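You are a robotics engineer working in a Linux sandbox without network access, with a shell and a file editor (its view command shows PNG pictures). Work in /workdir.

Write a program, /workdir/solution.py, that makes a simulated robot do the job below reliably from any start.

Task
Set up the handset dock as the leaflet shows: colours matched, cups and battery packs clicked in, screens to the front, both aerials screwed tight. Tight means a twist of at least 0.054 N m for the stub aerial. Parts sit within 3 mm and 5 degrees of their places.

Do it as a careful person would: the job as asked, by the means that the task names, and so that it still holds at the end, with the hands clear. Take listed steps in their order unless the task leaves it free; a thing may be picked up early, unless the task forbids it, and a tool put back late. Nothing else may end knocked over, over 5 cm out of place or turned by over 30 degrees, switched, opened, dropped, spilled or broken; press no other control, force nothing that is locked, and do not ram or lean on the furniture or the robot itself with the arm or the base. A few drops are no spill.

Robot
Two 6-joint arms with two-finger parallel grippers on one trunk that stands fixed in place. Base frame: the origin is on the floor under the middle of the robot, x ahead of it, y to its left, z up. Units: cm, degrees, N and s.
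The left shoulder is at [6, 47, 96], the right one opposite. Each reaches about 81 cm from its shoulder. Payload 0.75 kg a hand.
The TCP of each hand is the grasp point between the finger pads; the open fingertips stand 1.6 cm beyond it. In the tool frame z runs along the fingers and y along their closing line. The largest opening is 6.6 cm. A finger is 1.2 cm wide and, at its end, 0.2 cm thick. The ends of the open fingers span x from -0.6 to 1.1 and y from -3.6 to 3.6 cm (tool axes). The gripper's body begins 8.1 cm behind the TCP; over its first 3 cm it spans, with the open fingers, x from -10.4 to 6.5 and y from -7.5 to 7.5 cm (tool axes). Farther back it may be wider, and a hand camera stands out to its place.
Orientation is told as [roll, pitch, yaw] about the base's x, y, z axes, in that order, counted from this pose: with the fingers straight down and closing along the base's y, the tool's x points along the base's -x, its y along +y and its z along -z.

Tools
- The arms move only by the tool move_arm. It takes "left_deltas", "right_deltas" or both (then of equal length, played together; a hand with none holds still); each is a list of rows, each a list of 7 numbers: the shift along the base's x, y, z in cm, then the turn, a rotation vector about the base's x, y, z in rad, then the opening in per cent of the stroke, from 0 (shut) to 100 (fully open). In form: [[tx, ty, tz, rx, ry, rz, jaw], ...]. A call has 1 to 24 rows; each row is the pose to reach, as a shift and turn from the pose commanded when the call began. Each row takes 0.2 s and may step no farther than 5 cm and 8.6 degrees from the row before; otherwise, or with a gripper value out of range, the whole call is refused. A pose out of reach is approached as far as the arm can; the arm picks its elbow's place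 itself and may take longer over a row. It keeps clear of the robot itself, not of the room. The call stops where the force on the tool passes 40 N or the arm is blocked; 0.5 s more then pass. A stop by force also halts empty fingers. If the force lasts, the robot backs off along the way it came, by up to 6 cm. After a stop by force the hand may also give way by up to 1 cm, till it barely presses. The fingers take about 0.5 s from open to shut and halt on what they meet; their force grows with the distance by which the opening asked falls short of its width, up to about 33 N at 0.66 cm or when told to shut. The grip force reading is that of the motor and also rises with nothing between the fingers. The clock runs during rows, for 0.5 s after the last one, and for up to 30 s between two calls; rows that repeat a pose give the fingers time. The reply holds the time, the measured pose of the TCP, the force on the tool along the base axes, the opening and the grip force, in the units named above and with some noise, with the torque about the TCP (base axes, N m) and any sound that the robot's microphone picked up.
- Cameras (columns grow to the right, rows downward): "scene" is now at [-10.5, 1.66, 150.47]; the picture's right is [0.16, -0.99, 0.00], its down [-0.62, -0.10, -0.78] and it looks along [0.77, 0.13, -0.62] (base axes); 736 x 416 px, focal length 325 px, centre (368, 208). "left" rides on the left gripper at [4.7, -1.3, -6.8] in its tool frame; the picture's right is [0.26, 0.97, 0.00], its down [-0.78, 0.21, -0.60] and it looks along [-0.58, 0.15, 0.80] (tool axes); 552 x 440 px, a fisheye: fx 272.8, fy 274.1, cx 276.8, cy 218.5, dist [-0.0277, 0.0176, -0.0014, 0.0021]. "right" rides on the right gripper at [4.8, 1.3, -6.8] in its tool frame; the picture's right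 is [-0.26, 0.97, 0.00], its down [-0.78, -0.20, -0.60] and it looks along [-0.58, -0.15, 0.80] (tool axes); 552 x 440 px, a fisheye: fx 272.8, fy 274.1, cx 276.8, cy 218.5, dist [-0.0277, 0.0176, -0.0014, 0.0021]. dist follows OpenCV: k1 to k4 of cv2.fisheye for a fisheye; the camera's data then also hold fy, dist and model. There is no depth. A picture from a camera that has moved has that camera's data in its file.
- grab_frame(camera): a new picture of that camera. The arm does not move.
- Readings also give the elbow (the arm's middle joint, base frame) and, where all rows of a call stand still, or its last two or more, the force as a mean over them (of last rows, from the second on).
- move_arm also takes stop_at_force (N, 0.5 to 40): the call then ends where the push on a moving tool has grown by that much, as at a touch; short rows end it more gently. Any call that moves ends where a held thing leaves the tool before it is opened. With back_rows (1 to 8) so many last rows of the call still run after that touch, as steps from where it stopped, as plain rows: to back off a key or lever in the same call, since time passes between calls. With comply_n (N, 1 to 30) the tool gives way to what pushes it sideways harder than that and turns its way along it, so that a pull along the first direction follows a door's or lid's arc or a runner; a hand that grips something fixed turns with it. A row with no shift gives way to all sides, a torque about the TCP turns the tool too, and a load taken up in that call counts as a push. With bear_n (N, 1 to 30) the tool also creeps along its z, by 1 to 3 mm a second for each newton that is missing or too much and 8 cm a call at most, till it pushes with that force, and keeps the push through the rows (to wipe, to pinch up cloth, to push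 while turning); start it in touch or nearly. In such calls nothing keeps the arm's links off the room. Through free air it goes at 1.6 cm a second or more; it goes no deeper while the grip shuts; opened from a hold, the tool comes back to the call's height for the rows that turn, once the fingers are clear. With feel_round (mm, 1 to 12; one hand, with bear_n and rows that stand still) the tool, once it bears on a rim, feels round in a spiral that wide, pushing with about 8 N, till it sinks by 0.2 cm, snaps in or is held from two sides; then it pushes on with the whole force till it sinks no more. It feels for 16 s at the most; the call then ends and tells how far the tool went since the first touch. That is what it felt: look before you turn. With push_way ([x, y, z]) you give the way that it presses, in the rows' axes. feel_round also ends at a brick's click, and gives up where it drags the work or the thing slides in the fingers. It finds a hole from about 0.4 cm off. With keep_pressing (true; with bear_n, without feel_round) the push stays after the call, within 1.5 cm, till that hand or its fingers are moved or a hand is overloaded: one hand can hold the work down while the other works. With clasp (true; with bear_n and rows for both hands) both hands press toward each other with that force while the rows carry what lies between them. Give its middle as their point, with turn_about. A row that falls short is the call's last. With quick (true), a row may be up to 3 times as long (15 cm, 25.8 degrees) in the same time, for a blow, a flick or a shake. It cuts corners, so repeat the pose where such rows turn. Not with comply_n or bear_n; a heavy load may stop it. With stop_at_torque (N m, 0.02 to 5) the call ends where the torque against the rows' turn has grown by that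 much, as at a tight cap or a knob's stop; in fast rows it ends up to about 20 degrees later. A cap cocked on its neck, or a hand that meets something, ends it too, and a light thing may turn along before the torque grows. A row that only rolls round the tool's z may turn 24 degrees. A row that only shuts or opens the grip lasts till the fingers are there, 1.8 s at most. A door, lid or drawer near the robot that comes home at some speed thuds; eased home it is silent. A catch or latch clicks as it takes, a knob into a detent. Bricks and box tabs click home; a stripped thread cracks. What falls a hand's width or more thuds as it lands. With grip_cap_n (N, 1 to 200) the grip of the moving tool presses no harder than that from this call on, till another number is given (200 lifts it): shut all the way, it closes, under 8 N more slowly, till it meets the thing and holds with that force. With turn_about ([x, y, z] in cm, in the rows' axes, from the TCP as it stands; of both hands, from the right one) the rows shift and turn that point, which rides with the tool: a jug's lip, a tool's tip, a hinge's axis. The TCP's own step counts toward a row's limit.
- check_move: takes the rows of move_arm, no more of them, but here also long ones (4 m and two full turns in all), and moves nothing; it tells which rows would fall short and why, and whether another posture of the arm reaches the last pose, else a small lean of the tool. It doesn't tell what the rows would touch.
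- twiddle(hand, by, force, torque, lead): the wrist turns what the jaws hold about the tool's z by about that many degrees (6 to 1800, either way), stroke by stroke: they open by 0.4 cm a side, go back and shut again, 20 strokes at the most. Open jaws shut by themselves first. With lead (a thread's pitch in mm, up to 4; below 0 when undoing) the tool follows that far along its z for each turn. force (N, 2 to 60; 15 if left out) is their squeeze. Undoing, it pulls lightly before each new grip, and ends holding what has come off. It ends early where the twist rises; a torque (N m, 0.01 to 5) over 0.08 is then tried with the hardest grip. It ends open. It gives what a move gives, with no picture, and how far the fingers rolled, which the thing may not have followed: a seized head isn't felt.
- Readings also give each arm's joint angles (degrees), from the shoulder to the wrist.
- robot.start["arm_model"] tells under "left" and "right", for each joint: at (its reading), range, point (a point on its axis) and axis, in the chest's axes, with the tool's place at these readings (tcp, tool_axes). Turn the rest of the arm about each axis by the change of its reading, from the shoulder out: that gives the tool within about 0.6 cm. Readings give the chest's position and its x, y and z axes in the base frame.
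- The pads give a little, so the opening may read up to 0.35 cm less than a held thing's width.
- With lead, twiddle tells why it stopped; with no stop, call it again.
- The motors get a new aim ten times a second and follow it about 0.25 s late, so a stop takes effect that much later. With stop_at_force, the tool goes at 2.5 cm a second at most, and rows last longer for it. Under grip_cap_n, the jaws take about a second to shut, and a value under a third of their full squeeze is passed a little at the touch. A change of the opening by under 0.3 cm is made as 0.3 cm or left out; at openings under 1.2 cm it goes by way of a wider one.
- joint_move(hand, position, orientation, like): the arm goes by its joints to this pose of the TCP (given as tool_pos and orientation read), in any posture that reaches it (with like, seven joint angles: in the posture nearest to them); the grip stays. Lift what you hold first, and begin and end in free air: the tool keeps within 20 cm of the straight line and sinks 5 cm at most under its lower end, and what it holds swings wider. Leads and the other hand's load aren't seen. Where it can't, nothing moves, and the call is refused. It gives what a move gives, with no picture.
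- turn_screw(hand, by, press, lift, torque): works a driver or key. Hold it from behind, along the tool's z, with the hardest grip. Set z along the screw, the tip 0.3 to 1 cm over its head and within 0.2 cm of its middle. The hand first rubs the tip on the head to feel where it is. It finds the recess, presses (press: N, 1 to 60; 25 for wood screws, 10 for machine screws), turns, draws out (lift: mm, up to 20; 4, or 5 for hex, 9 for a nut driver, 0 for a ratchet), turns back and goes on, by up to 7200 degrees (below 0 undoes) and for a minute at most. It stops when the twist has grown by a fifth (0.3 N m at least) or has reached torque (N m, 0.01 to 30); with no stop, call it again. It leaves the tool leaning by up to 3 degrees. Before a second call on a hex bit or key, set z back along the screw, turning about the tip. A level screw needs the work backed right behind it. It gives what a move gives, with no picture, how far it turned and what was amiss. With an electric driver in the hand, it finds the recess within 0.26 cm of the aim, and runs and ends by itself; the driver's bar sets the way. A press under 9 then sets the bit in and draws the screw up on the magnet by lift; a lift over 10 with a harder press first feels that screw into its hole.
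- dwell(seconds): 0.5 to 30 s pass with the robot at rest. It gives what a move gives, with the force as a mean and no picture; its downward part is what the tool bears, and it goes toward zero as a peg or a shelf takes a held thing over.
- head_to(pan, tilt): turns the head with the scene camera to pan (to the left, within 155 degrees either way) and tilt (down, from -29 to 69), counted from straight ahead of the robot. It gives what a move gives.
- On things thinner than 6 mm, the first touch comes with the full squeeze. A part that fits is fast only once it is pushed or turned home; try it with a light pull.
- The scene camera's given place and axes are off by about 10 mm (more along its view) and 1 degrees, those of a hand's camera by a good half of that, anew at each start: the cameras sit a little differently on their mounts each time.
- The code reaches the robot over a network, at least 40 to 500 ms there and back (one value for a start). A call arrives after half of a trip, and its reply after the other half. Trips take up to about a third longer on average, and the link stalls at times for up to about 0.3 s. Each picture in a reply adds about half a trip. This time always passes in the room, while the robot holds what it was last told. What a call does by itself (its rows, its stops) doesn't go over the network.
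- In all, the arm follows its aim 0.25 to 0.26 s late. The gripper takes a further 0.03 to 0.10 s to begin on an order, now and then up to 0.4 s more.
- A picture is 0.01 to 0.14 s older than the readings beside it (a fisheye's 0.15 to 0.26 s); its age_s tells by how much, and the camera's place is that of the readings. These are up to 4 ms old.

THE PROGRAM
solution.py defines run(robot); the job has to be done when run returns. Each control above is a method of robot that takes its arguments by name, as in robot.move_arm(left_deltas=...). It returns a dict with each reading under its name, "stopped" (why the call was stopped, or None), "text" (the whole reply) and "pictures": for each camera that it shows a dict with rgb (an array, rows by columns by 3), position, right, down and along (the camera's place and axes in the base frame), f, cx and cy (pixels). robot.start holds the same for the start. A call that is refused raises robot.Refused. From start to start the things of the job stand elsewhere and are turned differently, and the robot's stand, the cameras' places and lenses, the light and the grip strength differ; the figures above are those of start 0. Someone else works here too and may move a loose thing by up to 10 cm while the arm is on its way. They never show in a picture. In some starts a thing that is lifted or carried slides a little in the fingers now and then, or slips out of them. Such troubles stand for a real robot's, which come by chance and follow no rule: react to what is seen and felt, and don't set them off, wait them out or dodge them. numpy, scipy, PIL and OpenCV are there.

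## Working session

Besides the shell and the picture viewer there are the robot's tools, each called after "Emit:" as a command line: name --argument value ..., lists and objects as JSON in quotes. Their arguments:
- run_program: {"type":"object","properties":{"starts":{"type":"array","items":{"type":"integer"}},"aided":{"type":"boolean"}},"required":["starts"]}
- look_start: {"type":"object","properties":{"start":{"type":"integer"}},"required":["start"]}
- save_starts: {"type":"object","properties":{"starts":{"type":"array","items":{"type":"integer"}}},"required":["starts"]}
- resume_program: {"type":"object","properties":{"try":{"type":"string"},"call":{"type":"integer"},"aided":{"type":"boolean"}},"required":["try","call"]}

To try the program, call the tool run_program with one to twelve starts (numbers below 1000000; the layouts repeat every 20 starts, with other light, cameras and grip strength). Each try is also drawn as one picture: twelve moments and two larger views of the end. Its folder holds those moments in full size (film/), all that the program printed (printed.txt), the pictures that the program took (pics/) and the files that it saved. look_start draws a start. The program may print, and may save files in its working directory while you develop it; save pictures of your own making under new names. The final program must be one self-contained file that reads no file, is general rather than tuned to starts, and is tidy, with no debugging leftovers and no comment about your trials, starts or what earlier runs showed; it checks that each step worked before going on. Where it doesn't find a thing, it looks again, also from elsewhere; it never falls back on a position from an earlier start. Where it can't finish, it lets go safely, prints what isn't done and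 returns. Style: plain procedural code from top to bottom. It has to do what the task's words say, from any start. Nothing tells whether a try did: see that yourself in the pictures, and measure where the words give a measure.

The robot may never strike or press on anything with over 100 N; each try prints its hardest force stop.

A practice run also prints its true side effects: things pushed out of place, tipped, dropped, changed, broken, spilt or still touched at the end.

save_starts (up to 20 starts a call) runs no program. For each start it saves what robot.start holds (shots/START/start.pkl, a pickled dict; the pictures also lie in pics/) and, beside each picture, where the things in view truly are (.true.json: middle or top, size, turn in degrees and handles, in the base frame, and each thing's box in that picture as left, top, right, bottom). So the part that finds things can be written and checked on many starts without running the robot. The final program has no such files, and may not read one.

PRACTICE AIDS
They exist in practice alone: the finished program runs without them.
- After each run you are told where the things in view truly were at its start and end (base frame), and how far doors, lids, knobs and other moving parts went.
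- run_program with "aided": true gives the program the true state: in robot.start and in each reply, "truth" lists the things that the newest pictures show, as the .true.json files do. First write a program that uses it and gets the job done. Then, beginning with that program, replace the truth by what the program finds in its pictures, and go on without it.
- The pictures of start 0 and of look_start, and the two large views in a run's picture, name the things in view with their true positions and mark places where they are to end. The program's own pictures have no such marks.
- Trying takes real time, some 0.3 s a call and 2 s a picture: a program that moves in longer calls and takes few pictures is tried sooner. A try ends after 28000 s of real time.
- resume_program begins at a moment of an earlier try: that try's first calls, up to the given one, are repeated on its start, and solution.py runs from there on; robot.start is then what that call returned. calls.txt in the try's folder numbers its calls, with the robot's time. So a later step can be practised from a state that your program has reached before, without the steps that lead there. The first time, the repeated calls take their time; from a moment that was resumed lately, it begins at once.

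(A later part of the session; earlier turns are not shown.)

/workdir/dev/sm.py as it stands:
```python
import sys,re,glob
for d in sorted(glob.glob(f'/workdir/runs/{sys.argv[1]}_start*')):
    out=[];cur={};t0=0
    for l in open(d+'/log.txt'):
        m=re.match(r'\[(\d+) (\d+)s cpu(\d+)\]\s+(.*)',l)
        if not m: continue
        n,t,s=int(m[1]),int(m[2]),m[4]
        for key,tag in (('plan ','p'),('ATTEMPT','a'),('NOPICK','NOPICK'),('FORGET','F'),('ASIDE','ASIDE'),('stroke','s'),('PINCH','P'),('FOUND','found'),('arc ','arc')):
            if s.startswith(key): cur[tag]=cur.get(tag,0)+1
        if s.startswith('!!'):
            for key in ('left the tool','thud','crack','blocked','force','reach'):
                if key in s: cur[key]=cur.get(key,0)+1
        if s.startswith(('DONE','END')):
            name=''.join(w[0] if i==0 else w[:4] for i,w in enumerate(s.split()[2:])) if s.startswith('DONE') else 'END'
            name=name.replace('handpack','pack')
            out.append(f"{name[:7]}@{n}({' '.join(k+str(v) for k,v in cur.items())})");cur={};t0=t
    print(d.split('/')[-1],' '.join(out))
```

Emit:
run_program --starts '[220,227,229,231,234,223,224,226,233,236,238,232]' --aided true

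```text
start 220: the program ran to its end; ended at 2722 s after 1520 calls; force stops 0; side effects: none; picture: runs/037_start220/film.png
truly, at the start (base frame, cm): blue handset middle [59.0, 31.5, 76.9], turned -88.0 degrees; blue stylus middle [46.2, -34.9, 81.0], turned -90.0 degrees; green handset middle [59.0, 40.0, 76.9], turned -92.0 degrees; green stylus middle [46.2, -23.9, 81.0], turned -90.0 degrees; yellow handset middle [59.0, 23.0, 76.9], turned -89.0 degrees; yellow stylus middle [46.2, -29.4, 81.0], turned -90.0 degrees; blue cup middle [63.0, -34.0, 77.7], turned -86.0 degrees; battery pack middle [44.5, 26.0, 76.5], turned -93.0 degrees; green cup middle [63.0, -23.5, 77.7], turned -93.0 degrees; battery pack middle [44.5, 18.0, 76.5], turned -88.0 degrees; yellow cup middle [54.5, -29.5, 77.7], turned -88.0 degrees; battery pack middle [44.5, 10.0, 76.5], turned -86.0 degrees; stub aerial middle [53.5, -21.5, 80.2], turned -90.0 degrees; stub aerial middle [53.5, -37.5, 80.2], turned -90.0 degrees; dock board middle [53.0, 1.0, 76.4], turned -90.0 degrees; charging dock middle [56.5, 1.0, 77.6], turned -90.0 degrees
truly, at the end (base frame, cm): blue handset middle [56.6, 12.0, 85.1], turned 93.0 degrees; blue stylus middle [53.3, 6.8, 81.3], turned 0.0 degrees; green handset middle [57.2, 2.1, 85.1], turned 94.0 degrees; green stylus middle [53.9, -3.2, 81.3], turned -58.0 degrees; yellow handset middle [57.8, -7.9, 85.1], turned 94.0 degrees; yellow stylus middle [54.5, -13.2, 81.3], turned -73.0 degrees; blue cup middle [56.6, 12.0, 79.9], turned -86.0 degrees; battery pack middle [58.5, 2.2, 85.8], turned 94.0 degrees; green cup middle [57.2, 2.0, 79.9], turned -86.0 degrees; battery pack middle [57.9, 12.0, 85.8], turned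 93.0 degrees; yellow cup middle [57.8, -7.9, 79.9], turned -86.0 degrees; battery pack middle [59.1, -7.8, 85.8], turned 94.0 degrees; stub aerial middle [60.7, 16.1, 83.4], turned -63.0 degrees; stub aerial middle [62.6, -13.5, 83.4], turned 23.0 degrees; teal t-shirt middle [47.1, -58.6, 78.7], its own corners (two of the hem, then the upper outer ends) [[47.0, -66.6, 75.2], [46.0, -59.2, 75.1], [56.4, -53.7, 75.1], [38.8, -64.0, 75.1]], the middle of its top edge [48.4, -50.3, 75.5], 19% lying open
truly, parts that move: left drawer of the table slides from 0 (shut) to 310 (open) mm: 0 at the start, 0 to 0 on the way, 0 at the end; right drawer of the table slides from 0 (shut) to 310 (open) mm: 0 at the start, 0 to 0 on the way, 0 at the end; brown mailer left front ear turns from 90 (shut) to 0 (open) degrees: -0 at the start, -0 to -0 on the way, -0 at the end
The left aerial took a twist of about 0.11 N m.
The right aerial took a twist of about 0.10 N m.
The dock is set up.

start 227: the program ran to its end; ended at 2924 s after 1541 calls; force stops 0; side effects: none; picture: runs/037_start227/film.png
truly, at the start (base frame, cm): blue handset middle [59.0, 31.5, 76.9], turned -88.0 degrees; blue stylus middle [46.2, -34.9, 81.0], turned -90.0 degrees; green handset middle [60.9, 39.2, 76.9], turned -83.0 degrees; green stylus middle [46.2, -23.9, 81.0], turned -90.0 degrees; yellow handset middle [59.0, 23.0, 76.9], turned -89.0 degrees; yellow stylus middle [46.2, -29.4, 81.0], turned -90.0 degrees; blue cup middle [62.0, -32.2, 77.7], turned -72.0 degrees; battery pack middle [43.6, 24.2, 76.5], turned 89.0 degrees; green cup middle [63.0, -23.5, 77.7], turned -93.0 degrees; battery pack middle [44.5, 18.0, 76.5], turned -88.0 degrees;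 yellow cup middle [54.5, -29.5, 77.7], turned -88.0 degrees; battery pack middle [44.5, 10.0, 76.5], turned -86.0 degrees; stub aerial middle [53.5, -21.5, 80.2], turned -90.0 degrees; stub aerial middle [53.5, -37.5, 80.2], turned -90.0 degrees; dock board middle [53.0, 1.0, 76.4], turned -90.0 degrees; charging dock middle [56.5, 1.0, 77.6], turned -90.0 degrees
truly, at the end (base frame, cm): blue handset middle [57.0, 10.8, 85.1], turned 92.0 degrees; blue stylus middle [53.6, 5.8, 81.3], turned -32.0 degrees; green handset middle [57.3, 0.9, 85.1], turned 92.0 degrees; green stylus middle [53.9, -4.3, 81.3], turned -58.0 degrees; yellow handset middle [57.7, -9.1, 85.1], turned 92.0 degrees; yellow stylus middle [54.2, -14.3, 81.3], turned -74.0 degrees; blue cup middle [57.0, 10.8, 79.9], turned -88.0 degrees; battery pack middle [58.6, 0.9, 85.8], turned 92.0 degrees; green cup middle [57.3, 0.8, 79.9], turned -88.0 degrees; battery pack middle [58.3, 10.9, 85.8], turned 92.0 degrees; yellow cup middle [57.6, -9.2, 79.9], turned -88.0 degrees; battery pack middle [59.0, -9.1, 85.8], turned 92.0 degrees; stub aerial middle [61.2, 14.8, 83.4], turned -47.0 degrees; stub aerial middle [62.2, -14.8, 83.4], turned 26.0 degrees; teal t-shirt middle [47.1, -58.6, 78.7], its own corners (two of the hem, then the upper outer ends) [[47.0, -66.6, 75.2], [46.0, -59.2, 75.1], [56.4, -53.7, 75.1], [38.8, -64.0, 75.1]], the middle of its top edge [48.4, -50.3, 75.5], 19% lying open
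truly, parts that move: left drawer of the table slides from 0 (shut) to 310 (open) mm: 0 at the start, 0 to 0 on the way, 0 at the end; right drawer of the table slides from 0 (shut) to 310 (open) mm: 0 at the start, 0 to 0 on the way, 0 at the end; brown mailer left front ear turns from 90 (shut) to 0 (open) degrees: -0 at the start, -0 to -0 on the way, -0 at the end
The left aerial took a twist of about 0.08 N m.
The right aerial took a twist of about 0.19 N m.
The dock is set up.

start 229: the program ran to its end; ended at 2866 s after 1532 calls; force stops 0; side effects: none; picture: runs/037_start229/film.png
truly, at the start (base frame, cm): blue handset middle [59.0, 31.5, 76.9], turned -88.0 degrees; blue stylus middle [46.2, -34.9, 81.0], turned -90.0 degrees; green handset middle [57.9, 40.9, 76.9], turned 113.0 degrees; green stylus middle [46.2, -23.9, 81.0], turned -90.0 degrees; yellow handset middle [59.0, 23.0, 76.9], turned -89.0 degrees; yellow stylus middle [46.2, -29.4, 81.0], turned -90.0 degrees; blue cup middle [62.2, -33.3, 77.7], turned -124.0 degrees; battery pack middle [44.5, 26.0, 76.5], turned -93.0 degrees; green cup middle [63.0, -23.5, 77.7], turned -93.0 degrees; battery pack middle [44.5, 18.0, 76.5], turned -88.0 degrees; yellow cup middle [54.5, -29.5, 77.7], turned -88.0 degrees; battery pack middle [44.5, 10.0, 76.5], turned -86.0 degrees; stub aerial middle [53.5, -21.5, 80.2], turned -90.0 degrees; stub aerial middle [53.5, -37.5, 80.2], turned -90.0 degrees; dock board middle [53.0, 1.0, 76.4], turned -90.0 degrees; charging dock middle [56.5, 1.0, 77.6], turned -90.0 degrees
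truly, at the end (base frame, cm): blue handset middle [56.7, 12.1, 85.1], turned 90.0 degrees; blue stylus middle [53.1, 7.1, 81.3], turned -125.0 degrees; green handset middle [56.7, 2.2, 85.1], turned 90.0 degrees; green stylus middle [53.0, -2.8, 81.3], turned -57.0 degrees; yellow handset middle [56.6, -7.8, 85.1], turned 89.0 degrees; yellow stylus middle [53.0, -12.8, 81.3], turned -101.0 degrees; blue cup middle [56.7, 12.1, 79.9], turned -90.0 degrees; battery pack middle [58.0, 2.2, 85.8], turned 90.0 degrees; green cup middle [56.6, 2.1, 79.9], turned -90.0 degrees; yellow cup middle [56.6, -7.9, 79.9], turned -91.0 degrees; battery pack middle [57.9, -7.8, 85.8], turned 89.0 degrees; stub aerial middle [61.1, 15.9, 83.4], turned -65.0 degrees; stub aerial middle [60.9, -13.7, 83.4], turned -104.0 degrees; teal t-shirt middle [47.1, -58.6, 78.7], its own corners (two of the hem, then the upper outer ends) [[47.0, -66.6, 75.2], [46.0, -59.2, 75.1], [56.4, -53.7, 75.1], [38.8, -64.0, 75.1]], the middle of its top edge [48.4, -50.3, 75.5], 19% lying open
truly, parts that move: left drawer of the table slides from 0 (shut) to 310 (open) mm: 0 at the start, 0 to 0 on the way, 0 at the end; right drawer of the table slides from 0 (shut) to 310 (open) mm: 0 at the start, 0 to 0 on the way, 0 at the end; brown mailer left front ear turns from 90 (shut) to 0 (open) degrees: -0 at the start, -0 to -0 on the way, -0 at the end
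The left aerial took a twist of about 0.11 N m.
The right aerial took a twist of about 0.12 N m.
The dock is set up.

start 231: the program ran to its end; ended at 3421 s after 1677 calls; force stops 0; side effects: none; picture: runs/037_start231/film.png
truly, at the start (base frame, cm): blue handset middle [59.0, 26.5, 76.9], turned -88.0 degrees; blue stylus middle [46.2, -39.9, 81.0], turned -90.0 degrees; green handset middle [57.7, 36.3, 76.9], turned 103.0 degrees; green stylus middle [46.2, -28.9, 81.0], turned -90.0 degrees; yellow handset middle [59.0, 18.0, 76.9], turned -89.0 degrees; yellow stylus middle [46.2, -34.4, 81.0], turned -90.0 degrees; blue cup middle [63.0, -39.0, 77.7], turned -86.0 degrees; battery pack middle [44.5, 21.0, 76.5], turned -93.0 degrees; green cup middle [63.0, -28.5, 77.7], turned -93.0 degrees; battery pack middle [44.5, 13.0, 76.5], turned -88.0 degrees; yellow cup middle [54.5, -34.5, 77.7], turned -88.0 degrees; battery pack middle [44.5, 5.0, 76.5], turned -86.0 degrees; stub aerial middle [53.5, -26.5, 80.2], turned -90.0 degrees; stub aerial middle [53.5, -42.5, 80.2], turned -90.0 degrees; dock board middle [53.0, -4.0, 76.4], turned -90.0 degrees; charging dock middle [56.5, -4.0, 77.6], turned -90.0 degrees
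truly, at the end (base frame, cm): blue handset middle [56.6, 6.2, 85.1], turned 94.0 degrees; blue stylus middle [53.2, 1.0, 81.3], turned -41.0 degrees; green handset middle [57.1, -3.7, 85.1], turned 94.0 degrees; green stylus middle [53.9, -9.0, 81.3], turned -71.0 degrees; yellow handset middle [57.9, -13.7, 85.1], turned 94.0 degrees; yellow stylus middle [54.6, -19.0, 81.3], turned -96.0 degrees; blue cup middle [56.5, 6.2, 79.9], turned -86.0 degrees; battery pack middle [58.4, -3.6, 85.8], turned 94.0 degrees; green cup middle [57.2, -3.8, 79.9], turned -86.0 degrees; battery pack middle [57.9, 6.3, 85.8], turned 94.0 degrees; yellow cup middle [57.9, -13.7, 79.9], turned -86.0 degrees; battery pack middle [59.2, -13.6, 85.8], turned 94.0 degrees; stub aerial middle [60.6, 10.3, 83.4], turned -62.0 degrees; stub aerial middle [62.6, -19.2, 83.4], turned -81.0 degrees; teal t-shirt middle [47.1, -63.6, 78.7], its own corners (two of the hem, then the upper outer ends) [[47.0, -71.6, 75.2], [45.9, -64.2, 75.1], [56.4, -58.7, 75.1], [38.8, -69.0, 75.1]], the middle of its top edge [48.4, -55.3, 75.5], 19% lying open
truly, parts that move: left drawer of the table slides from 0 (shut) to 310 (open) mm: 0 at the start, 0 to 0 on the way, 0 at the end; right drawer of the table slides from 0 (shut) to 310 (open) mm: 0 at the start, 0 to 0 on the way, 0 at the end; brown mailer left front ear turns from 90 (shut) to 0 (open) degrees: -0 at the start, -0 to -0 on the way, -0 at the end
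The left aerial took a twist of about 0.13 N m.
The right aerial took a twist of about 0.06 N m.
The dock is set up.

start 234: the program ran to its end; ended at 3133 s after 1616 calls; force stops 0; side effects: none; picture: runs/037_start234/film.png
truly, at the start (base frame, cm): blue handset middle [59.0, 26.5, 76.9], turned -88.0 degrees; blue stylus middle [46.2, -39.9, 81.0], turned -90.0 degrees; green handset middle [59.0, 35.0, 76.9], turned -92.0 degrees; green stylus middle [46.2, -28.9, 81.0], turned -90.0 degrees; yellow handset middle [59.0, 18.0, 76.9], turned -89.0 degrees; yellow stylus middle [46.2, -34.4, 81.0], turned -90.0 degrees; blue cup middle [63.2, -40.8, 77.7], turned 136.0 degrees; battery pack middle [44.5, 21.0, 76.5], turned -93.0 degrees; green cup middle [63.0, -28.5, 77.7], turned -93.0 degrees; battery pack middle [44.5, 13.0, 76.5], turned -88.0 degrees; yellow cup middle [54.5, -34.5, 77.7], turned -88.0 degrees; battery pack middle [44.5, 5.0, 76.5], turned -86.0 degrees; stub aerial middle [53.5, -26.5, 80.2], turned -90.0 degrees; stub aerial middle [53.5, -42.5, 80.2], turned -90.0 degrees; dock board middle [53.0, -4.0, 76.4], turned -90.0 degrees; charging dock middle [56.5, -4.0, 77.6], turned -90.0 degrees
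truly, at the end (base frame, cm): blue handset middle [56.0, 6.6, 85.1], turned 93.0 degrees; blue stylus middle [52.6, 1.5, 81.3], turned -135.0 degrees; green handset middle [56.5, -3.3, 85.1], turned 93.0 degrees; green stylus middle [53.2, -8.5, 81.3], turned -53.0 degrees; yellow handset middle [57.0, -13.3, 85.1], turned 93.0 degrees; yellow stylus middle [53.7, -18.5, 81.3], turned -64.0 degrees; blue cup middle [56.0, 6.6, 79.9], turned -87.0 degrees; battery pack middle [57.8, -3.2, 85.8], turned 93.0 degrees; green cup middle [56.5, -3.4, 79.9], turned -87.0 degrees; battery pack middle [57.3, 6.6, 85.8], turned 93.0 degrees; yellow cup middle [57.0, -13.3, 79.9], turned -87.0 degrees; battery pack middle [58.3, -13.2, 85.8], turned 93.0 degrees; stub aerial middle [60.2, 10.7, 83.4], turned -60.0 degrees; stub aerial middle [61.7, -18.9, 83.4], turned 29.0 degrees; teal t-shirt middle [47.1, -63.6, 78.7], its own corners (two of the hem, then the upper outer ends) [[47.0, -71.6, 75.2], [45.9, -64.2, 75.1], [56.4, -58.7, 75.1], [38.8, -69.0, 75.1]], the middle of its top edge [48.4, -55.3, 75.5], 19% lying open
truly, parts that move: left drawer of the table slides from 0 (shut) to 310 (open) mm: 0 at the start, 0 to 0 on the way, 0 at the end; right drawer of the table slides from 0 (shut) to 310 (open) mm: 0 at the start, 0 to 0 on the way, 0 at the end; brown mailer left front ear turns from 90 (shut) to 0 (open) degrees: -0 at the start, -0 to -0 on the way, -0 at the end
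The left aerial took a twist of about 0.09 N m.
The right aerial took a twist of about 0.19 N m.
The dock is set up.

start 223: the program ran to its end; ended at 2332 s after 1259 calls; force stops 0; side effects: none; picture: runs/037_start223/film.png
truly, at the start (base frame, cm): blue handset middle [44.0, 26.5, 76.9], turned -88.0 degrees; blue stylus middle [31.2, -39.9, 81.0], turned -90.0 degrees; green handset middle [44.0, 35.0, 76.9], turned -92.0 degrees; green stylus middle [31.2, -28.9, 81.0], turned -90.0 degrees; yellow handset middle [44.0, 18.0, 76.9], turned -89.0 degrees; yellow stylus middle [31.2, -34.4, 81.0], turned -90.0 degrees; blue cup middle [48.0, -39.0, 77.7], turned -86.0 degrees; battery pack middle [29.5, 21.0, 76.5], turned -93.0 degrees; green cup middle [48.0, -28.5, 77.7], turned -93.0 degrees; battery pack middle [29.5, 13.0, 76.5], turned -88.0 degrees; yellow cup middle [39.5, -34.5, 77.7], turned -88.0 degrees; battery pack middle [30.7, 4.8, 76.5], turned 32.0 degrees; stub aerial middle [38.5, -26.5, 80.2], turned -90.0 degrees; stub aerial middle [38.5, -42.5, 80.2], turned -90.0 degrees; charging dock middle [41.5, -4.0, 77.6], turned -90.0 degrees; dock board middle [38.0, -4.0, 76.4], turned -90.0 degrees
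truly, at the end (base frame, cm): blue handset middle [41.2, 7.2, 85.1], turned 91.0 degrees; blue stylus middle [37.7, 2.2, 81.3], turned 134.0 degrees; green handset middle [41.3, -2.8, 85.1], turned 91.0 degrees; green stylus middle [37.6, -7.8, 81.3], turned -31.0 degrees; yellow handset middle [41.3, -12.8, 85.1], turned 91.0 degrees; yellow stylus middle [37.7, -17.9, 81.3], turned 12.0 degrees; blue cup middle [41.2, 7.2, 79.9], turned -89.0 degrees; battery pack middle [42.6, -2.8, 85.8], turned 91.0 degrees; green cup middle [41.2, -2.8, 79.9], turned -89.0 degrees; battery pack middle [42.5, 7.2, 85.8], turned 91.0 degrees; yellow cup middle [41.3, -12.8, 79.9], turned -90.0 degrees; battery pack middle [42.6, -12.7, 85.8], turned 91.0 degrees; stub aerial middle [45.5, 11.0, 83.4], turned -147.0 degrees; stub aerial middle [45.8, -18.6, 83.4], turned -28.0 degrees; teal t-shirt middle [32.1, -63.6, 78.7], its own corners (two of the hem, then the upper outer ends) [[32.0, -71.6, 75.2], [30.9, -64.2, 75.1], [41.4, -58.7, 75.1], [23.8, -69.0, 75.1]], the middle of its top edge [33.4, -55.2, 75.5], 19% lying open; washcloth middle [53.0, -59.8, 77.2], its own corners [[51.9, -64.6, 75.3], [59.1, -55.8, 75.3], [49.6, -57.7, 78.9], [43.7, -66.8, 75.3]], 28% lying open
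The left aerial took a twist of about 0.16 N m.
The right aerial took a twist of about 0.09 N m.
The dock is set up.

start 224: the program ran to its end; ended at 2718 s after 1382 calls; force stops 0; side effects: none; picture: runs/037_start224/film.png
truly, at the start (base frame, cm): blue handset middle [44.0, 31.5, 76.9], turned -88.0 degrees; blue stylus middle [31.2, -34.9, 81.0], turned -90.0 degrees; green handset middle [44.0, 40.0, 76.9], turned -92.0 degrees; green stylus middle [31.2, -23.9, 81.0], turned -90.0 degrees; yellow handset middle [44.0, 23.0, 76.9], turned -89.0 degrees; yellow stylus middle [31.2, -29.4, 81.0], turned -90.0 degrees; blue cup middle [48.0, -34.0, 77.7], turned -86.0 degrees; battery pack middle [29.6, 27.8, 76.5], turned -114.0 degrees; green cup middle [48.0, -23.5, 77.7], turned -93.0 degrees; battery pack middle [29.5, 18.0, 76.5], turned -88.0 degrees; yellow cup middle [39.5, -29.5, 77.7], turned -88.0 degrees; battery pack middle [29.5, 10.0, 76.5], turned -86.0 degrees; stub aerial middle [38.5, -21.5, 80.2], turned -90.0 degrees; stub aerial middle [38.5, -37.5, 80.2], turned -90.0 degrees; charging dock middle [41.5, 1.0, 77.6], turned -90.0 degrees; dock board middle [38.0, 1.0, 76.4], turned -90.0 degrees
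truly, at the end (base frame, cm): blue handset middle [41.2, 12.0, 85.1], turned 91.0 degrees; blue stylus middle [37.7, 7.0, 81.3], turned 12.0 degrees; green handset middle [41.3, 2.0, 85.1], turned 91.0 degrees; green stylus middle [37.7, -3.0, 81.3], turned -39.0 degrees; yellow handset middle [41.4, -7.9, 85.1], turned 91.0 degrees; yellow stylus middle [37.9, -13.0, 81.3], turned -34.0 degrees; blue cup middle [41.1, 12.0, 79.9], turned -89.0 degrees; battery pack middle [42.6, 2.0, 85.8], turned 91.0 degrees; green cup middle [41.3, 2.0, 79.9], turned -89.0 degrees; battery pack middle [42.5, 12.0, 85.8], turned 91.0 degrees; yellow cup middle [41.4, -8.0, 79.9], turned -89.0 degrees; battery pack middle [42.7, -7.9, 85.8], turned 91.0 degrees; stub aerial middle [45.5, 15.9, 83.4], turned -157.0 degrees; stub aerial middle [45.9, -13.7, 83.4], turned -22.0 degrees; teal t-shirt middle [32.1, -58.6, 78.7], its own corners (two of the hem, then the upper outer ends) [[32.0, -66.6, 75.2], [31.0, -59.2, 75.1], [41.4, -53.7, 75.1], [23.8, -64.0, 75.1]], the middle of its top edge [33.4, -50.2, 75.5], 19% lying open; washcloth middle [53.0, -54.8, 77.2], its own corners [[51.9, -59.6, 75.3], [59.1, -50.8, 75.3], [49.6, -52.7, 78.9], [43.7, -61.8, 75.3]], 28% lying open
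The left aerial took a twist of about 0.19 N m.
The right aerial took a twist of about 0.16 N m.
The dock is set up.

start 226: the program ran to its end; ended at 2239 s after 1132 calls; force stops 0; side effects: none; picture: runs/037_start226/film.png
truly, at the start (base frame, cm): blue handset middle [49.0, 31.5, 76.9], turned -88.0 degrees; blue stylus middle [36.2, -34.9, 81.0], turned -90.0 degrees; green handset middle [49.0, 40.0, 76.9], turned -92.0 degrees; green stylus middle [36.2, -23.9, 81.0], turned -90.0 degrees; yellow handset middle [49.0, 23.0, 76.9], turned -89.0 degrees; yellow stylus middle [36.2, -29.4, 81.0], turned -90.0 degrees; blue cup middle [53.0, -34.0, 77.7], turned -86.0 degrees; battery pack middle [33.4, 25.1, 76.5], turned 179.0 degrees; green cup middle [53.0, -23.5, 77.7], turned -93.0 degrees; battery pack middle [34.5, 18.0, 76.5], turned -88.0 degrees; yellow cup middle [44.5, -29.5, 77.7], turned -88.0 degrees; battery pack middle [34.5, 10.0, 76.5], turned -86.0 degrees; stub aerial middle [43.5, -21.5, 80.2], turned -90.0 degrees; stub aerial middle [43.5, -37.5, 80.2], turned -90.0 degrees; charging dock middle [46.5, 1.0, 77.6], turned -90.0 degrees; dock board middle [43.0, 1.0, 76.4], turned -90.0 degrees
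truly, at the end (base frame, cm): blue handset middle [46.0, 12.1, 85.1], turned 91.0 degrees; blue stylus middle [42.5, 7.0, 81.3], turned -16.0 degrees; green handset middle [46.2, 2.1, 85.1], turned 92.0 degrees; green stylus middle [42.7, -3.1, 81.3], turned -56.0 degrees; yellow handset middle [46.5, -7.9, 85.1], turned 92.0 degrees; yellow stylus middle [42.9, -13.1, 81.3], turned -52.0 degrees; blue cup middle [46.0, 12.1, 79.9], turned -89.0 degrees; battery pack middle [47.5, 2.1, 85.8], turned 92.0 degrees; green cup middle [46.2, 2.1, 79.9], turned -88.0 degrees; yellow cup middle [46.5, -7.9, 79.9], turned -88.0 degrees; battery pack middle [47.8, -7.8, 85.8], turned 92.0 degrees; stub aerial middle [50.3, 16.0, 83.4], turned -95.0 degrees; stub aerial middle [51.0, -13.6, 83.4], turned -51.0 degrees; teal t-shirt middle [37.1, -58.6, 78.7], its own corners (two of the hem, then the upper outer ends) [[37.0, -66.6, 75.2], [36.0, -59.2, 75.1], [46.4, -53.7, 75.1], [28.8, -64.0, 75.1]], the middle of its top edge [38.4, -50.2, 75.5], 19% lying open; washcloth middle [58.0, -54.8, 77.2], its own corners [[56.9, -59.6, 75.3], [64.1, -50.8, 75.3], [54.6, -52.7, 78.9], [48.7, -61.8, 75.3]], 28% lying open
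truly, parts that move: left drawer of the table slides from 0 (shut) to 310 (open) mm: 0 at the start, 0 to 0 on the way, 0 at the end; right drawer of the table slides from 0 (shut) to 310 (open) mm: 0 at the start, 0 to 0 on the way, 0 at the end
The left aerial took a twist of about 0.15 N m.
The right aerial took a twist of about 0.16 N m.
The dock is set up.

start 233: the program ran to its end; ended at 1800 s after 990 calls; force stops 0; side effects: none; picture: runs/037_start233/film.png
truly, at the start (base frame, cm): blue handset middle [49.0, 26.5, 76.9], turned -88.0 degrees; blue stylus middle [36.2, -39.9, 81.0], turned -90.0 degrees; green handset middle [49.0, 35.0, 76.9], turned -92.0 degrees; green stylus middle [36.2, -28.9, 81.0], turned -90.0 degrees; yellow handset middle [49.0, 18.0, 76.9], turned -89.0 degrees; yellow stylus middle [36.2, -34.4, 81.0], turned -90.0 degrees; blue cup middle [53.0, -39.0, 77.7], turned -86.0 degrees; battery pack middle [34.5, 21.0, 76.5], turned -93.0 degrees; green cup middle [53.0, -28.5, 77.7], turned -93.0 degrees; battery pack middle [34.5, 13.0, 76.5], turned -88.0 degrees; yellow cup middle [45.8, -34.3, 77.7], turned -112.0 degrees; battery pack middle [34.5, 5.0, 76.5], turned -86.0 degrees; stub aerial middle [43.5, -26.5, 80.2], turned -90.0 degrees; stub aerial middle [43.5, -42.5, 80.2], turned -90.0 degrees; charging dock middle [46.5, -4.0, 77.6], turned -90.0 degrees; dock board middle [43.0, -4.0, 76.4], turned -90.0 degrees
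truly, at the end (base frame, cm): blue handset middle [45.1, 7.1, 85.1], turned 93.0 degrees; blue stylus middle [41.7, 2.0, 81.3], turned 2.0 degrees; green handset middle [45.7, -2.8, 85.1], turned 93.0 degrees; green stylus middle [42.3, -8.0, 81.3], turned -78.0 degrees; yellow handset middle [46.2, -12.9, 85.1], turned 93.0 degrees; yellow stylus middle [42.9, -18.0, 81.3], turned 53.0 degrees; blue cup middle [45.0, 7.2, 79.9], turned -87.0 degrees; battery pack middle [47.0, -2.7, 85.8], turned 93.0 degrees; green cup middle [45.6, -2.8, 79.9], turned -87.0 degrees; battery pack middle [46.4, 7.2, 85.8], turned 93.0 degrees; yellow cup middle [46.2, -12.8, 79.9], turned -87.0 degrees; battery pack middle [47.5, -12.8, 85.8], turned 93.0 degrees; stub aerial middle [49.2, 11.2, 83.4], turned -114.0 degrees; stub aerial middle [50.9, -18.3, 83.4], turned -1.0 degrees; teal t-shirt middle [37.1, -63.6, 78.7], its own corners (two of the hem, then the upper outer ends) [[37.0, -71.6, 75.2], [35.9, -64.2, 75.1], [46.4, -58.7, 75.1], [28.8, -69.0, 75.1]], the middle of its top edge [38.4, -55.2, 75.5], 19% lying open; washcloth middle [58.0, -59.8, 77.2], its own corners [[56.9, -64.6, 75.3], [64.1, -55.8, 75.3], [54.6, -57.7, 78.9], [48.7, -66.8, 75.3]], 28% lying open
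truly, parts that move: left drawer of the table slides from 0 (shut) to 310 (open) mm: 0 at the start, 0 to 0 on the way, 0 at the end; right drawer of the table slides from 0 (shut) to 310 (open) mm: 0 at the start, 0 to 0 on the way, 0 at the end
The left aerial took a twist of about 0.11 N m.
The right aerial took a twist of about 0.17 N m.
The dock is set up.

start 236: the program ran to its end; ended at 2023 s after 1098 calls; force stops 0; side effects: none; picture: runs/037_start236/film.png
truly, at the start (base frame, cm): blue handset middle [49.0, 36.5, 76.9], turned -88.0 degrees; blue stylus middle [36.2, -29.9, 81.0], turned -90.0 degrees; green handset middle [49.0, 45.0, 76.9], turned -92.0 degrees; green stylus middle [36.2, -18.9, 81.0], turned -90.0 degrees; yellow handset middle [49.0, 28.0, 76.9], turned -89.0 degrees; yellow stylus middle [36.2, -24.4, 81.0], turned -90.0 degrees; blue cup middle [53.0, -29.0, 77.7], turned -86.0 degrees; battery pack middle [34.5, 31.0, 76.5], turned -93.0 degrees; green cup middle [53.0, -18.5, 77.7], turned -93.0 degrees; battery pack middle [34.5, 23.0, 76.5], turned -88.0 degrees; yellow cup middle [44.5, -24.5, 77.7], turned -88.0 degrees; battery pack middle [34.5, 15.0, 76.5], turned -86.0 degrees; stub aerial middle [43.5, -16.5, 80.2], turned -90.0 degrees; stub aerial middle [43.5, -32.5, 80.2], turned -90.0 degrees; charging dock middle [46.5, 6.0, 77.6], turned -90.0 degrees; dock board middle [43.0, 6.0, 76.4], turned -90.0 degrees
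truly, at the end (base frame, cm): blue handset middle [46.4, 17.1, 85.1], turned 90.0 degrees; blue stylus middle [42.7, 12.0, 81.3], turned -11.0 degrees; green handset middle [46.3, 7.0, 85.1], turned 90.0 degrees; green stylus middle [42.8, 2.0, 81.3], turned -66.0 degrees; yellow handset middle [46.4, -2.9, 85.1], turned 90.0 degrees; yellow stylus middle [42.7, -8.0, 81.3], turned -56.0 degrees; blue cup middle [46.3, 17.0, 79.9], turned -90.0 degrees; battery pack middle [47.7, 7.0, 85.8], turned 90.0 degrees; green cup middle [46.3, 7.0, 79.9], turned -90.0 degrees; yellow cup middle [46.3, -3.0, 79.9], turned -90.0 degrees; battery pack middle [47.7, -2.9, 85.8], turned 90.0 degrees; stub aerial middle [50.7, 20.8, 83.4], turned -149.0 degrees; stub aerial middle [50.7, -8.8, 83.4], turned -73.0 degrees; teal t-shirt middle [37.1, -53.6, 78.7], its own corners (two of the hem, then the upper outer ends) [[37.0, -61.6, 75.2], [36.0, -54.2, 75.1], [46.4, -48.7, 75.1], [28.8, -59.0, 75.1]], the middle of its top edge [38.4, -45.2, 75.5], 19% lying open; washcloth middle [58.0, -49.8, 77.2], its own corners [[56.9, -54.6, 75.3], [64.1, -45.8, 75.3], [54.6, -47.7, 78.9], [48.7, -56.8, 75.3]], 28% lying open
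truly, parts that move: left drawer of the table slides from 0 (shut) to 310 (open) mm: 0 at the start, 0 to 0 on the way, 0 at the end; right drawer of the table slides from 0 (shut) to 310 (open) mm: 0 at the start, 0 to 0 on the way, 0 at the end
The left aerial took a twist of about 0.22 N m.
The right aerial took a twist of about 0.04 N m.
The dock is set up.

start 238: the program ran to its end; ended at 2028 s after 1159 calls; force stops 0; side effects: none; picture: runs/037_start238/film.png
truly, at the start (base frame, cm): blue handset middle [44.0, 31.5, 76.9], turned -88.0 degrees; blue stylus middle [31.2, -34.9, 81.0], turned -90.0 degrees; green handset middle [44.0, 40.0, 76.9], turned -92.0 degrees; green stylus middle [31.2, -23.9, 81.0], turned -90.0 degrees; yellow handset middle [44.0, 23.0, 76.9], turned -89.0 degrees; yellow stylus middle [31.2, -29.4, 81.0], turned -90.0 degrees; blue cup middle [48.0, -34.0, 77.7], turned -86.0 degrees; battery pack middle [29.5, 26.0, 76.5], turned -93.0 degrees; green cup middle [48.0, -23.5, 77.7], turned -93.0 degrees; battery pack middle [29.5, 18.0, 76.5], turned -88.0 degrees; yellow cup middle [39.5, -29.5, 77.7], turned -88.0 degrees; battery pack middle [29.5, 10.0, 76.5], turned -86.0 degrees; stub aerial middle [38.5, -21.5, 80.2], turned -90.0 degrees; stub aerial middle [38.5, -37.5, 80.2], turned -90.0 degrees; charging dock middle [41.5, 1.0, 77.6], turned -90.0 degrees; dock board middle [38.0, 1.0, 76.4], turned -90.0 degrees
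truly, at the end (base frame, cm): blue handset middle [41.4, 12.0, 85.1], turned 90.0 degrees; blue stylus middle [37.8, 7.0, 81.3], turned 5.0 degrees; green handset middle [41.4, 2.0, 85.1], turned 91.0 degrees; green stylus middle [37.8, -3.0, 81.3], turned -50.0 degrees; yellow handset middle [41.5, -7.9, 85.1], turned 91.0 degrees; yellow stylus middle [37.9, -13.1, 81.3], turned -169.0 degrees; blue cup middle [41.4, 12.0, 79.9], turned -90.0 degrees; battery pack middle [42.7, 2.0, 85.8], turned 91.0 degrees; green cup middle [41.4, 2.0, 79.9], turned -89.0 degrees; battery pack middle [42.7, 12.0, 85.8], turned 90.0 degrees; yellow cup middle [41.5, -8.0, 79.9], turned -89.0 degrees; battery pack middle [42.8, -7.9, 85.8], turned 91.0 degrees; stub aerial middle [45.7, 15.8, 83.4], turned -117.0 degrees; stub aerial middle [45.9, -13.8, 83.4], turned -18.0 degrees; teal t-shirt middle [32.1, -58.6, 78.7], its own corners (two of the hem, then the upper outer ends) [[32.0, -66.6, 75.2], [31.0, -59.2, 75.1], [41.4, -53.7, 75.1], [23.8, -64.0, 75.1]], the middle of its top edge [33.4, -50.2, 75.5], 19% lying open; washcloth middle [53.0, -54.8, 77.2], its own corners [[51.9, -59.6, 75.3], [59.1, -50.8, 75.3], [49.6, -52.7, 78.9], [43.7, -61.8, 75.3]], 28% lying open
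The left aerial took a twist of about 0.12 N m.
The right aerial took a twist of about 0.14 N m.
The dock is set up.

start 232: the program ran to its end; ended at 2712 s after 1330 calls; force stops 0; side effects: none; picture: runs/037_start232/film.png
truly, at the start (base frame, cm): blue handset middle [49.0, 26.5, 76.9], turned -88.0 degrees; blue stylus middle [36.2, -39.9, 81.0], turned -90.0 degrees; green handset middle [49.0, 35.0, 76.9], turned -92.0 degrees; green stylus middle [36.2, -28.9, 81.0], turned -90.0 degrees; yellow handset middle [49.0, 18.0, 76.9], turned -89.0 degrees; yellow stylus middle [36.2, -34.4, 81.0], turned -90.0 degrees; blue cup middle [53.0, -39.0, 77.7], turned -86.0 degrees; battery pack middle [34.5, 21.0, 76.5], turned -93.0 degrees; green cup middle [53.0, -28.5, 77.7], turned -93.0 degrees; battery pack middle [33.7, 11.6, 76.5], turned 77.0 degrees; yellow cup middle [43.5, -33.1, 77.7], turned 179.0 degrees; battery pack middle [34.5, 5.0, 76.5], turned -86.0 degrees; stub aerial middle [43.5, -26.5, 80.2], turned -90.0 degrees; stub aerial middle [43.5, -42.5, 80.2], turned -90.0 degrees; charging dock middle [46.5, -4.0, 77.6], turned -90.0 degrees; dock board middle [43.0, -4.0, 76.4], turned -90.0 degrees
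truly, at the end (base frame, cm): blue handset middle [45.0, 7.1, 85.1], turned 93.0 degrees; blue stylus middle [41.6, 2.0, 81.3], turned 7.0 degrees; green handset middle [45.6, -2.8, 85.1], turned 93.0 degrees; green stylus middle [42.3, -8.0, 81.3], turned -53.0 degrees; yellow handset middle [46.2, -12.7, 85.1], turned 93.0 degrees; yellow stylus middle [42.8, -18.0, 81.3], turned -45.0 degrees; blue cup middle [45.0, 7.2, 79.9], turned -87.0 degrees; battery pack middle [46.9, -2.7, 85.8], turned 93.0 degrees; green cup middle [45.5, -2.8, 79.9], turned -87.0 degrees; yellow cup middle [46.1, -12.8, 79.9], turned -87.0 degrees; battery pack middle [47.5, -12.7, 85.8], turned 93.0 degrees; stub aerial middle [49.1, 11.2, 83.4], turned -112.0 degrees; stub aerial middle [50.9, -18.3, 83.4], turned -26.0 degrees; teal t-shirt middle [37.1, -63.6, 78.7], its own corners (two of the hem, then the upper outer ends) [[37.1, -71.6, 75.2], [36.0, -64.2, 75.1], [46.5, -58.7, 75.1], [28.9, -69.0, 75.1]], the middle of its top edge [38.4, -55.2, 75.5], 19% lying open; washcloth middle [58.0, -59.8, 77.2], its own corners [[56.9, -64.6, 75.3], [64.1, -55.8, 75.3], [54.6, -57.7, 78.9], [48.7, -66.8, 75.3]], 28% lying open
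truly, parts that move: left drawer of the table slides from 0 (shut) to 310 (open) mm: 0 at the start, 0 to 0 on the way, 0 at the end; right drawer of the table slides from 0 (shut) to 310 (open) mm: 0 at the start, 0 to 0 on the way, 0 at the end
The left aerial took a twist of about 0.13 N m.
The right aerial took a twist of about 0.14 N m.
The dock is set up.
```

```bash
cd /workdir && cp -r src keep/src_b037 && python3 dev/sm.py 037 | cut -c1-260; python3 dev/up.py 037 | tail -30; for d in runs/037_*; do echo $d $(grep STYLI $d/log.txt | tail -1); grep -c "heard: pop" $d/log.txt; done
```

```text
037_start220 tdockan@67() gcup@124(p2 a1) bcup@184(p2 a1) ycup@243(p2 a1) ghand@327(p4 a2) bhand@420(p4 a2) yhand@534(p5 a2) bpack@551(P1) ypack@566(P1) gpack@660(P1) tdockba@737() tgreecu@737() tbluecu@737() tyellcu@737() gstyl@775(p1 a1) ystyl@810(p1 a1) bst
037_start223 tdockan@68() gcup@101(p1 a1) bcup@172(p3 F2 NOPICK1 found1 a1) ycup@204(p1 a1) ghand@293(p4 a2) bhand@382(p4 a2) yhand@492(p4 a3) bpack@507(P1) ypack@523(P1) gpack@537(P1) tdockba@537() tgreecu@537() tbluecu@537() tyellcu@537() gstyl@570(p1 a1) ys
037_start224 tdockan@191(F1) gcup@228(p2 NOPICK1 a1) bcup@285(p2 a1) ycup@319(p1 a1) ghand@423(p5 left the tool1 ASIDE1 F2 found1 a2) bhand@507(p4 a2) yhand@601(p4 a2) bpack@616(P1) ypack@631(P1) gpack@646(P1) tdockba@646() tgreecu@646() tbluecu@646() tyellcu@
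037_start226 tdockan@69() gcup@105(p1 a1) bcup@176(p3 ASIDE1 NOPICK1 a1) ycup@208(p1 a1) ghand@313(p4 a3) bhand@402(p4 a2) yhand@491(p4 a2) bpack@506(P1) ypack@521(P1) gpack@539(P1) tdockba@539() tgreecu@539() tbluecu@539() tyellcu@539() gstyl@578(p1 a1) ystyl
037_start227 tdockan@68() gcup@124(p2 a1) bcup@191(p2 a1) ycup@245(p2 a1) ghand@337(p5 NOPICK1 a2) bhand@422(p4 a2) yhand@585(p7 a2 F4 NOPICK1 found2 left the tool1 ASIDE1) bpack@602(P1) ypack@617(P1) gpack@707(P1) tdockba@781() tgreecu@781() tbluecu@781() tye
037_start229 tdockan@69() gcup@126(p2 a1) bcup@186(p2 a1) ycup@242(p2 a1) ghand@331(p4 a2) bhand@415(p4 a2) yhand@527(p5 a2) bpack@543(P1) ypack@558(P1) gpack@647(P1) tdockba@721() tgreecu@721() tbluecu@721() tyellcu@721() gstyl@750(p1 a1) ystyl@786(p2 NOPICK1
037_start231 tdockan@70() gcup@127(p2 a1) bcup@214(p4 NOPICK1 a1) ycup@247(p1 a1) ghand@338(p4 a2) bhand@445(p5 a2) yhand@564(p5 a2) bpack@580(P1) ypack@596(P1) gpack@728(P1) tdockba@882(blocked2) tgreecu@882() tbluecu@882() tyellcu@882() gstyl@918(p1 a1) ysty
037_start232 tdockan@67() gcup@105(p2 NOPICK1 a1) bcup@163(p2 a1) ycup@219(p2 a1) ghand@303(p4 a2) bhand@396(p4 a2) yhand@502(p4 a3) bpack@519(P1) ypack@534(P1) gpack@551(P1) tdockba@551() tgreecu@551() tbluecu@551() tyellcu@551() gstyl@581(p1 a1) ystyl@614(p1
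037_start233 tdockan@67() gcup@100(p1 a1) bcup@160(p3 NOPICK1 a1) ycup@193(p1 a1) ghand@278(p4 a2) bhand@363(p4 a2) yhand@453(p4 a2) bpack@468(P1) ypack@483(P1) gpack@500(P1) tdockba@500() tgreecu@500() tbluecu@500() tyellcu@500() gstyl@527(p1 a1) ystyl@556(p1
037_start234 tdockan@75(F1 found1) gcup@130(p2 a1) bcup@194(p2 a1) ycup@227(p1 a1) ghand@336(p4 a3) bhand@431(p4 a2) yhand@545(p5 a2) bpack@561(P1) ypack@576(P1) gpack@708(P1) tdockba@822() tgreecu@822() tbluecu@822() tyellcu@822() gstyl@854(p1 a1) ystyl@884(p
037_start236 tdockan@78(F1 found1) gcup@110(p1 a1) bcup@169(p2 a1) ycup@201(p1 a1) ghand@288(p4 a2) bhand@373(p4 a2) yhand@461(p4 a2) bpack@476(P1) ypack@491(P1) gpack@510(P1) tdockba@510() tgreecu@510() tbluecu@510() tyellcu@510() gstyl@539(p1 a1) ystyl@579(p
037_start238 tdockan@67() gcup@98(p1 a1) bcup@159(p2 a1) ycup@192(p1 a1) ghand@278(p4 a2) bhand@501(p6 a9 ASIDE2) yhand@589(p4 a2) bpack@604(P1) ypack@619(P1) gpack@637(P1) tdockba@637() tgreecu@637() tbluecu@637() tyellcu@637() gstyl@668(p1 a1) ystyl@708(p2 N
first 4/12 (<2: 1) inplace 48/69 (<2: 45)
tilt [(0, '7/9 (<2: 7)'), (10, '13/13 (<2: 13)'), (20, '13/23 (<2: 11)'), (30, '15/24 (<2: 14)')]
height [(-1, '29/41 (<2: 27)'), (0.05, '11/18 (<2: 10)'), (0.1, '4/5 (<2: 4)'), (0.15, '4/5 (<2: 4)'), (0.2, '0/0 (<2: 0)'), (0.25, '0/0 (<2: 0)')]
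err [(0, '9/14 (<2: 9)'), (0.02, '24/30 (<2: 21)'), (0.04, '14/24 (<2: 14)'), (0.06, '1/1 (<2: 1)'), (0.1, '0/0 (<2: 0)')]
roll [(0, '4/13 (<2: 3)'), (0.02, '17/23 (<2: 15)'), (0.05, '19/22 (<2: 19)'), (0.08, '8/11 (<2: 8)')]
F [(0, '11/19 (<2: 11)'), (4, '13/15 (<2: 13)'), (8, '13/19 (<2: 13)'), (12, '11/16 (<2: 8)')]
pitch [(-1, '13/22 (<2: 10)'), (-0.3, '6/6 (<2: 6)'), (-0.1, '6/8 (<2: 6)'), (0.1, '7/7 (<2: 7)'), (0.3, '16/26 (<2: 16)')]
gap [(0, '0/0 (<2: 0)'), (0.9, '1/6 (<2: 1)'), (0.95, '47/63 (<2: 44)'), (1, '0/0 (<2: 0)')]
220 3/4 (<2: 2); 223 8/10 (<2: 8); 224 9/12 (<2: 8); 226 1/4 (<2: 1); 227 2/3 (<2: 2); 229 6/7 (<2: 6); 231 2/4 (<2: 2); 232 8/12 (<2: 7); 233 1/1 (<2: 1); 234 2/4 (<2: 2); 236 4/4 (<2: 4); 238 2/4 (<2: 2); 
runs/037_start220 [1024 1796s cpu86] STYLI {'g': 0, 'y': 0, 'b': 0}
0
runs/037_start223 [1229 2249s cpu120] STYLI {'g': 0, 'y': 0, 'b': 0}
0
runs/037_start224 [1346 2616s cpu147] STYLI {'g': 0, 'y': 0, 'b': 1}
0
runs/037_start226 [848 1577s cpu77] STYLI {'g': 0, 'y': 0, 'b': 0}
0
runs/037_start227 [1504 2810s cpu132] STYLI {'g': 0, 'y': 0, 'b': 1}
0
runs/037_start229 [1503 2783s cpu129] STYLI {'g': 1, 'y': 0, 'b': 0}
0
runs/037_start231 [1113 2265s cpu91] STYLI {'g': 0, 'y': 0, 'b': 0}
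0
runs/037_start232 [1308 2644s cpu130] STYLI {'g': 0, 'y': 1, 'b': 0}
0
runs/037_start233 [677 1168s cpu67] STYLI {'g': 0, 'y': 0, 'b': 0}
0
runs/037_start234 [1028 1925s cpu85] STYLI {'g': 0, 'y': 0, 'b': 0}
0
runs/037_start236 [732 1280s cpu79] STYLI {'g': 0, 'y': 0, 'b': 0}
0
runs/037_start238 [934 1540s cpu85] STYLI {'g': 0, 'y': 0, 'b': 0}
0
```

```bash
cd /workdir && python3 dev/twist.py 037 | cut -c1-220 | tail -40
```

```text
037_start220 tilt 64 grip 27 free 0.16 +-0.03 rise [0.1  0.15 0.13] stops 0000
037_start220 tilt 47 grip 26 free 0.19 +-0.03 rise [0.15 0.13 0.08 0.12] stops 0000
037_start223 tilt 16 grip 31 free 0.11 +-0.04 rise [ 0.16  0.07 -0.16  0.22] stops 0000
037_start223 tilt 13 grip 31 free 0.10 +-0.04 rise [0.06 0.08 0.1 ] stops 000
037_start224 tilt 15 grip 26 free 0.12 +-0.02 rise [0.17 0.18 0.23] stops 000
037_start224 tilt 16 grip 24 free 0.11 +-0.02 rise [0.16 0.14 0.16] stops 000
037_start226 tilt 32 grip 25 free 0.18 +-0.02 rise [0.18 0.16 0.09] stops 0000
037_start226 tilt 28 grip 25 free 0.07 +-0.02 rise [0.15 0.14 0.16] stops 000
037_start227 tilt 64 grip 26 free 0.18 +-0.03 rise [0.14 0.05 0.07] stops 000
037_start227 tilt 47 grip 25 free 0.15 +-0.03 rise [0.2  0.19 0.15] stops 0000
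037_start229 tilt 67 grip 31 free 0.16 +-0.02 rise [0.14 0.11 0.08] stops 0000
037_start229 tilt 44 grip 31 free 0.10 +-0.01 rise [0.12 0.11 0.12] stops 000
037_start231 tilt 63 grip 26 free 0.14 +-0.02 rise [0.14 0.15 0.12] stops 0000
037_start231 tilt 30 grip 26 free 0.10 +-0.02 rise [0.1  0.07 0.09 0.07 0.11 0.02 0.06 0.08 0.09 0.1 ] stops 00000000000
037_start232 tilt 31 grip 27 free 0.18 +-0.02 rise [0.12 0.14 0.15] stops 000
037_start232 tilt  9 grip 27 free 0.06 +-0.02 rise [0.13 0.12 0.15] stops 000
037_start233 tilt 34 grip 24 free 0.19 +-0.02 rise [0.07 0.12 0.13] stops 0000
037_start233 tilt 12 grip 25 free 0.05 +-0.02 rise [0.18 0.14 0.17] stops 000
037_start234 tilt 78 grip 28 free 0.20 +-0.04 rise [0.19 0.05 0.07] stops 000
037_start234 tilt 47 grip 25 free 0.14 +-0.06 rise [0.24 0.19 0.2 ] stops 000
037_start236 tilt 15 grip 25 free 0.13 +-0.01 rise [0.23 0.21 0.21] stops 000
037_start236 tilt 30 grip 27 free 0.07 +-0.02 rise [0.02 0.05 0.04 0.06 0.01] stops 00000
037_start238 tilt 16 grip 26 free 0.13 +-0.02 rise [0.13 0.12 0.12] stops 000
037_start238 tilt 16 grip 26 free 0.11 +-0.03 rise [0.12 0.17 0.12] stops 000
```

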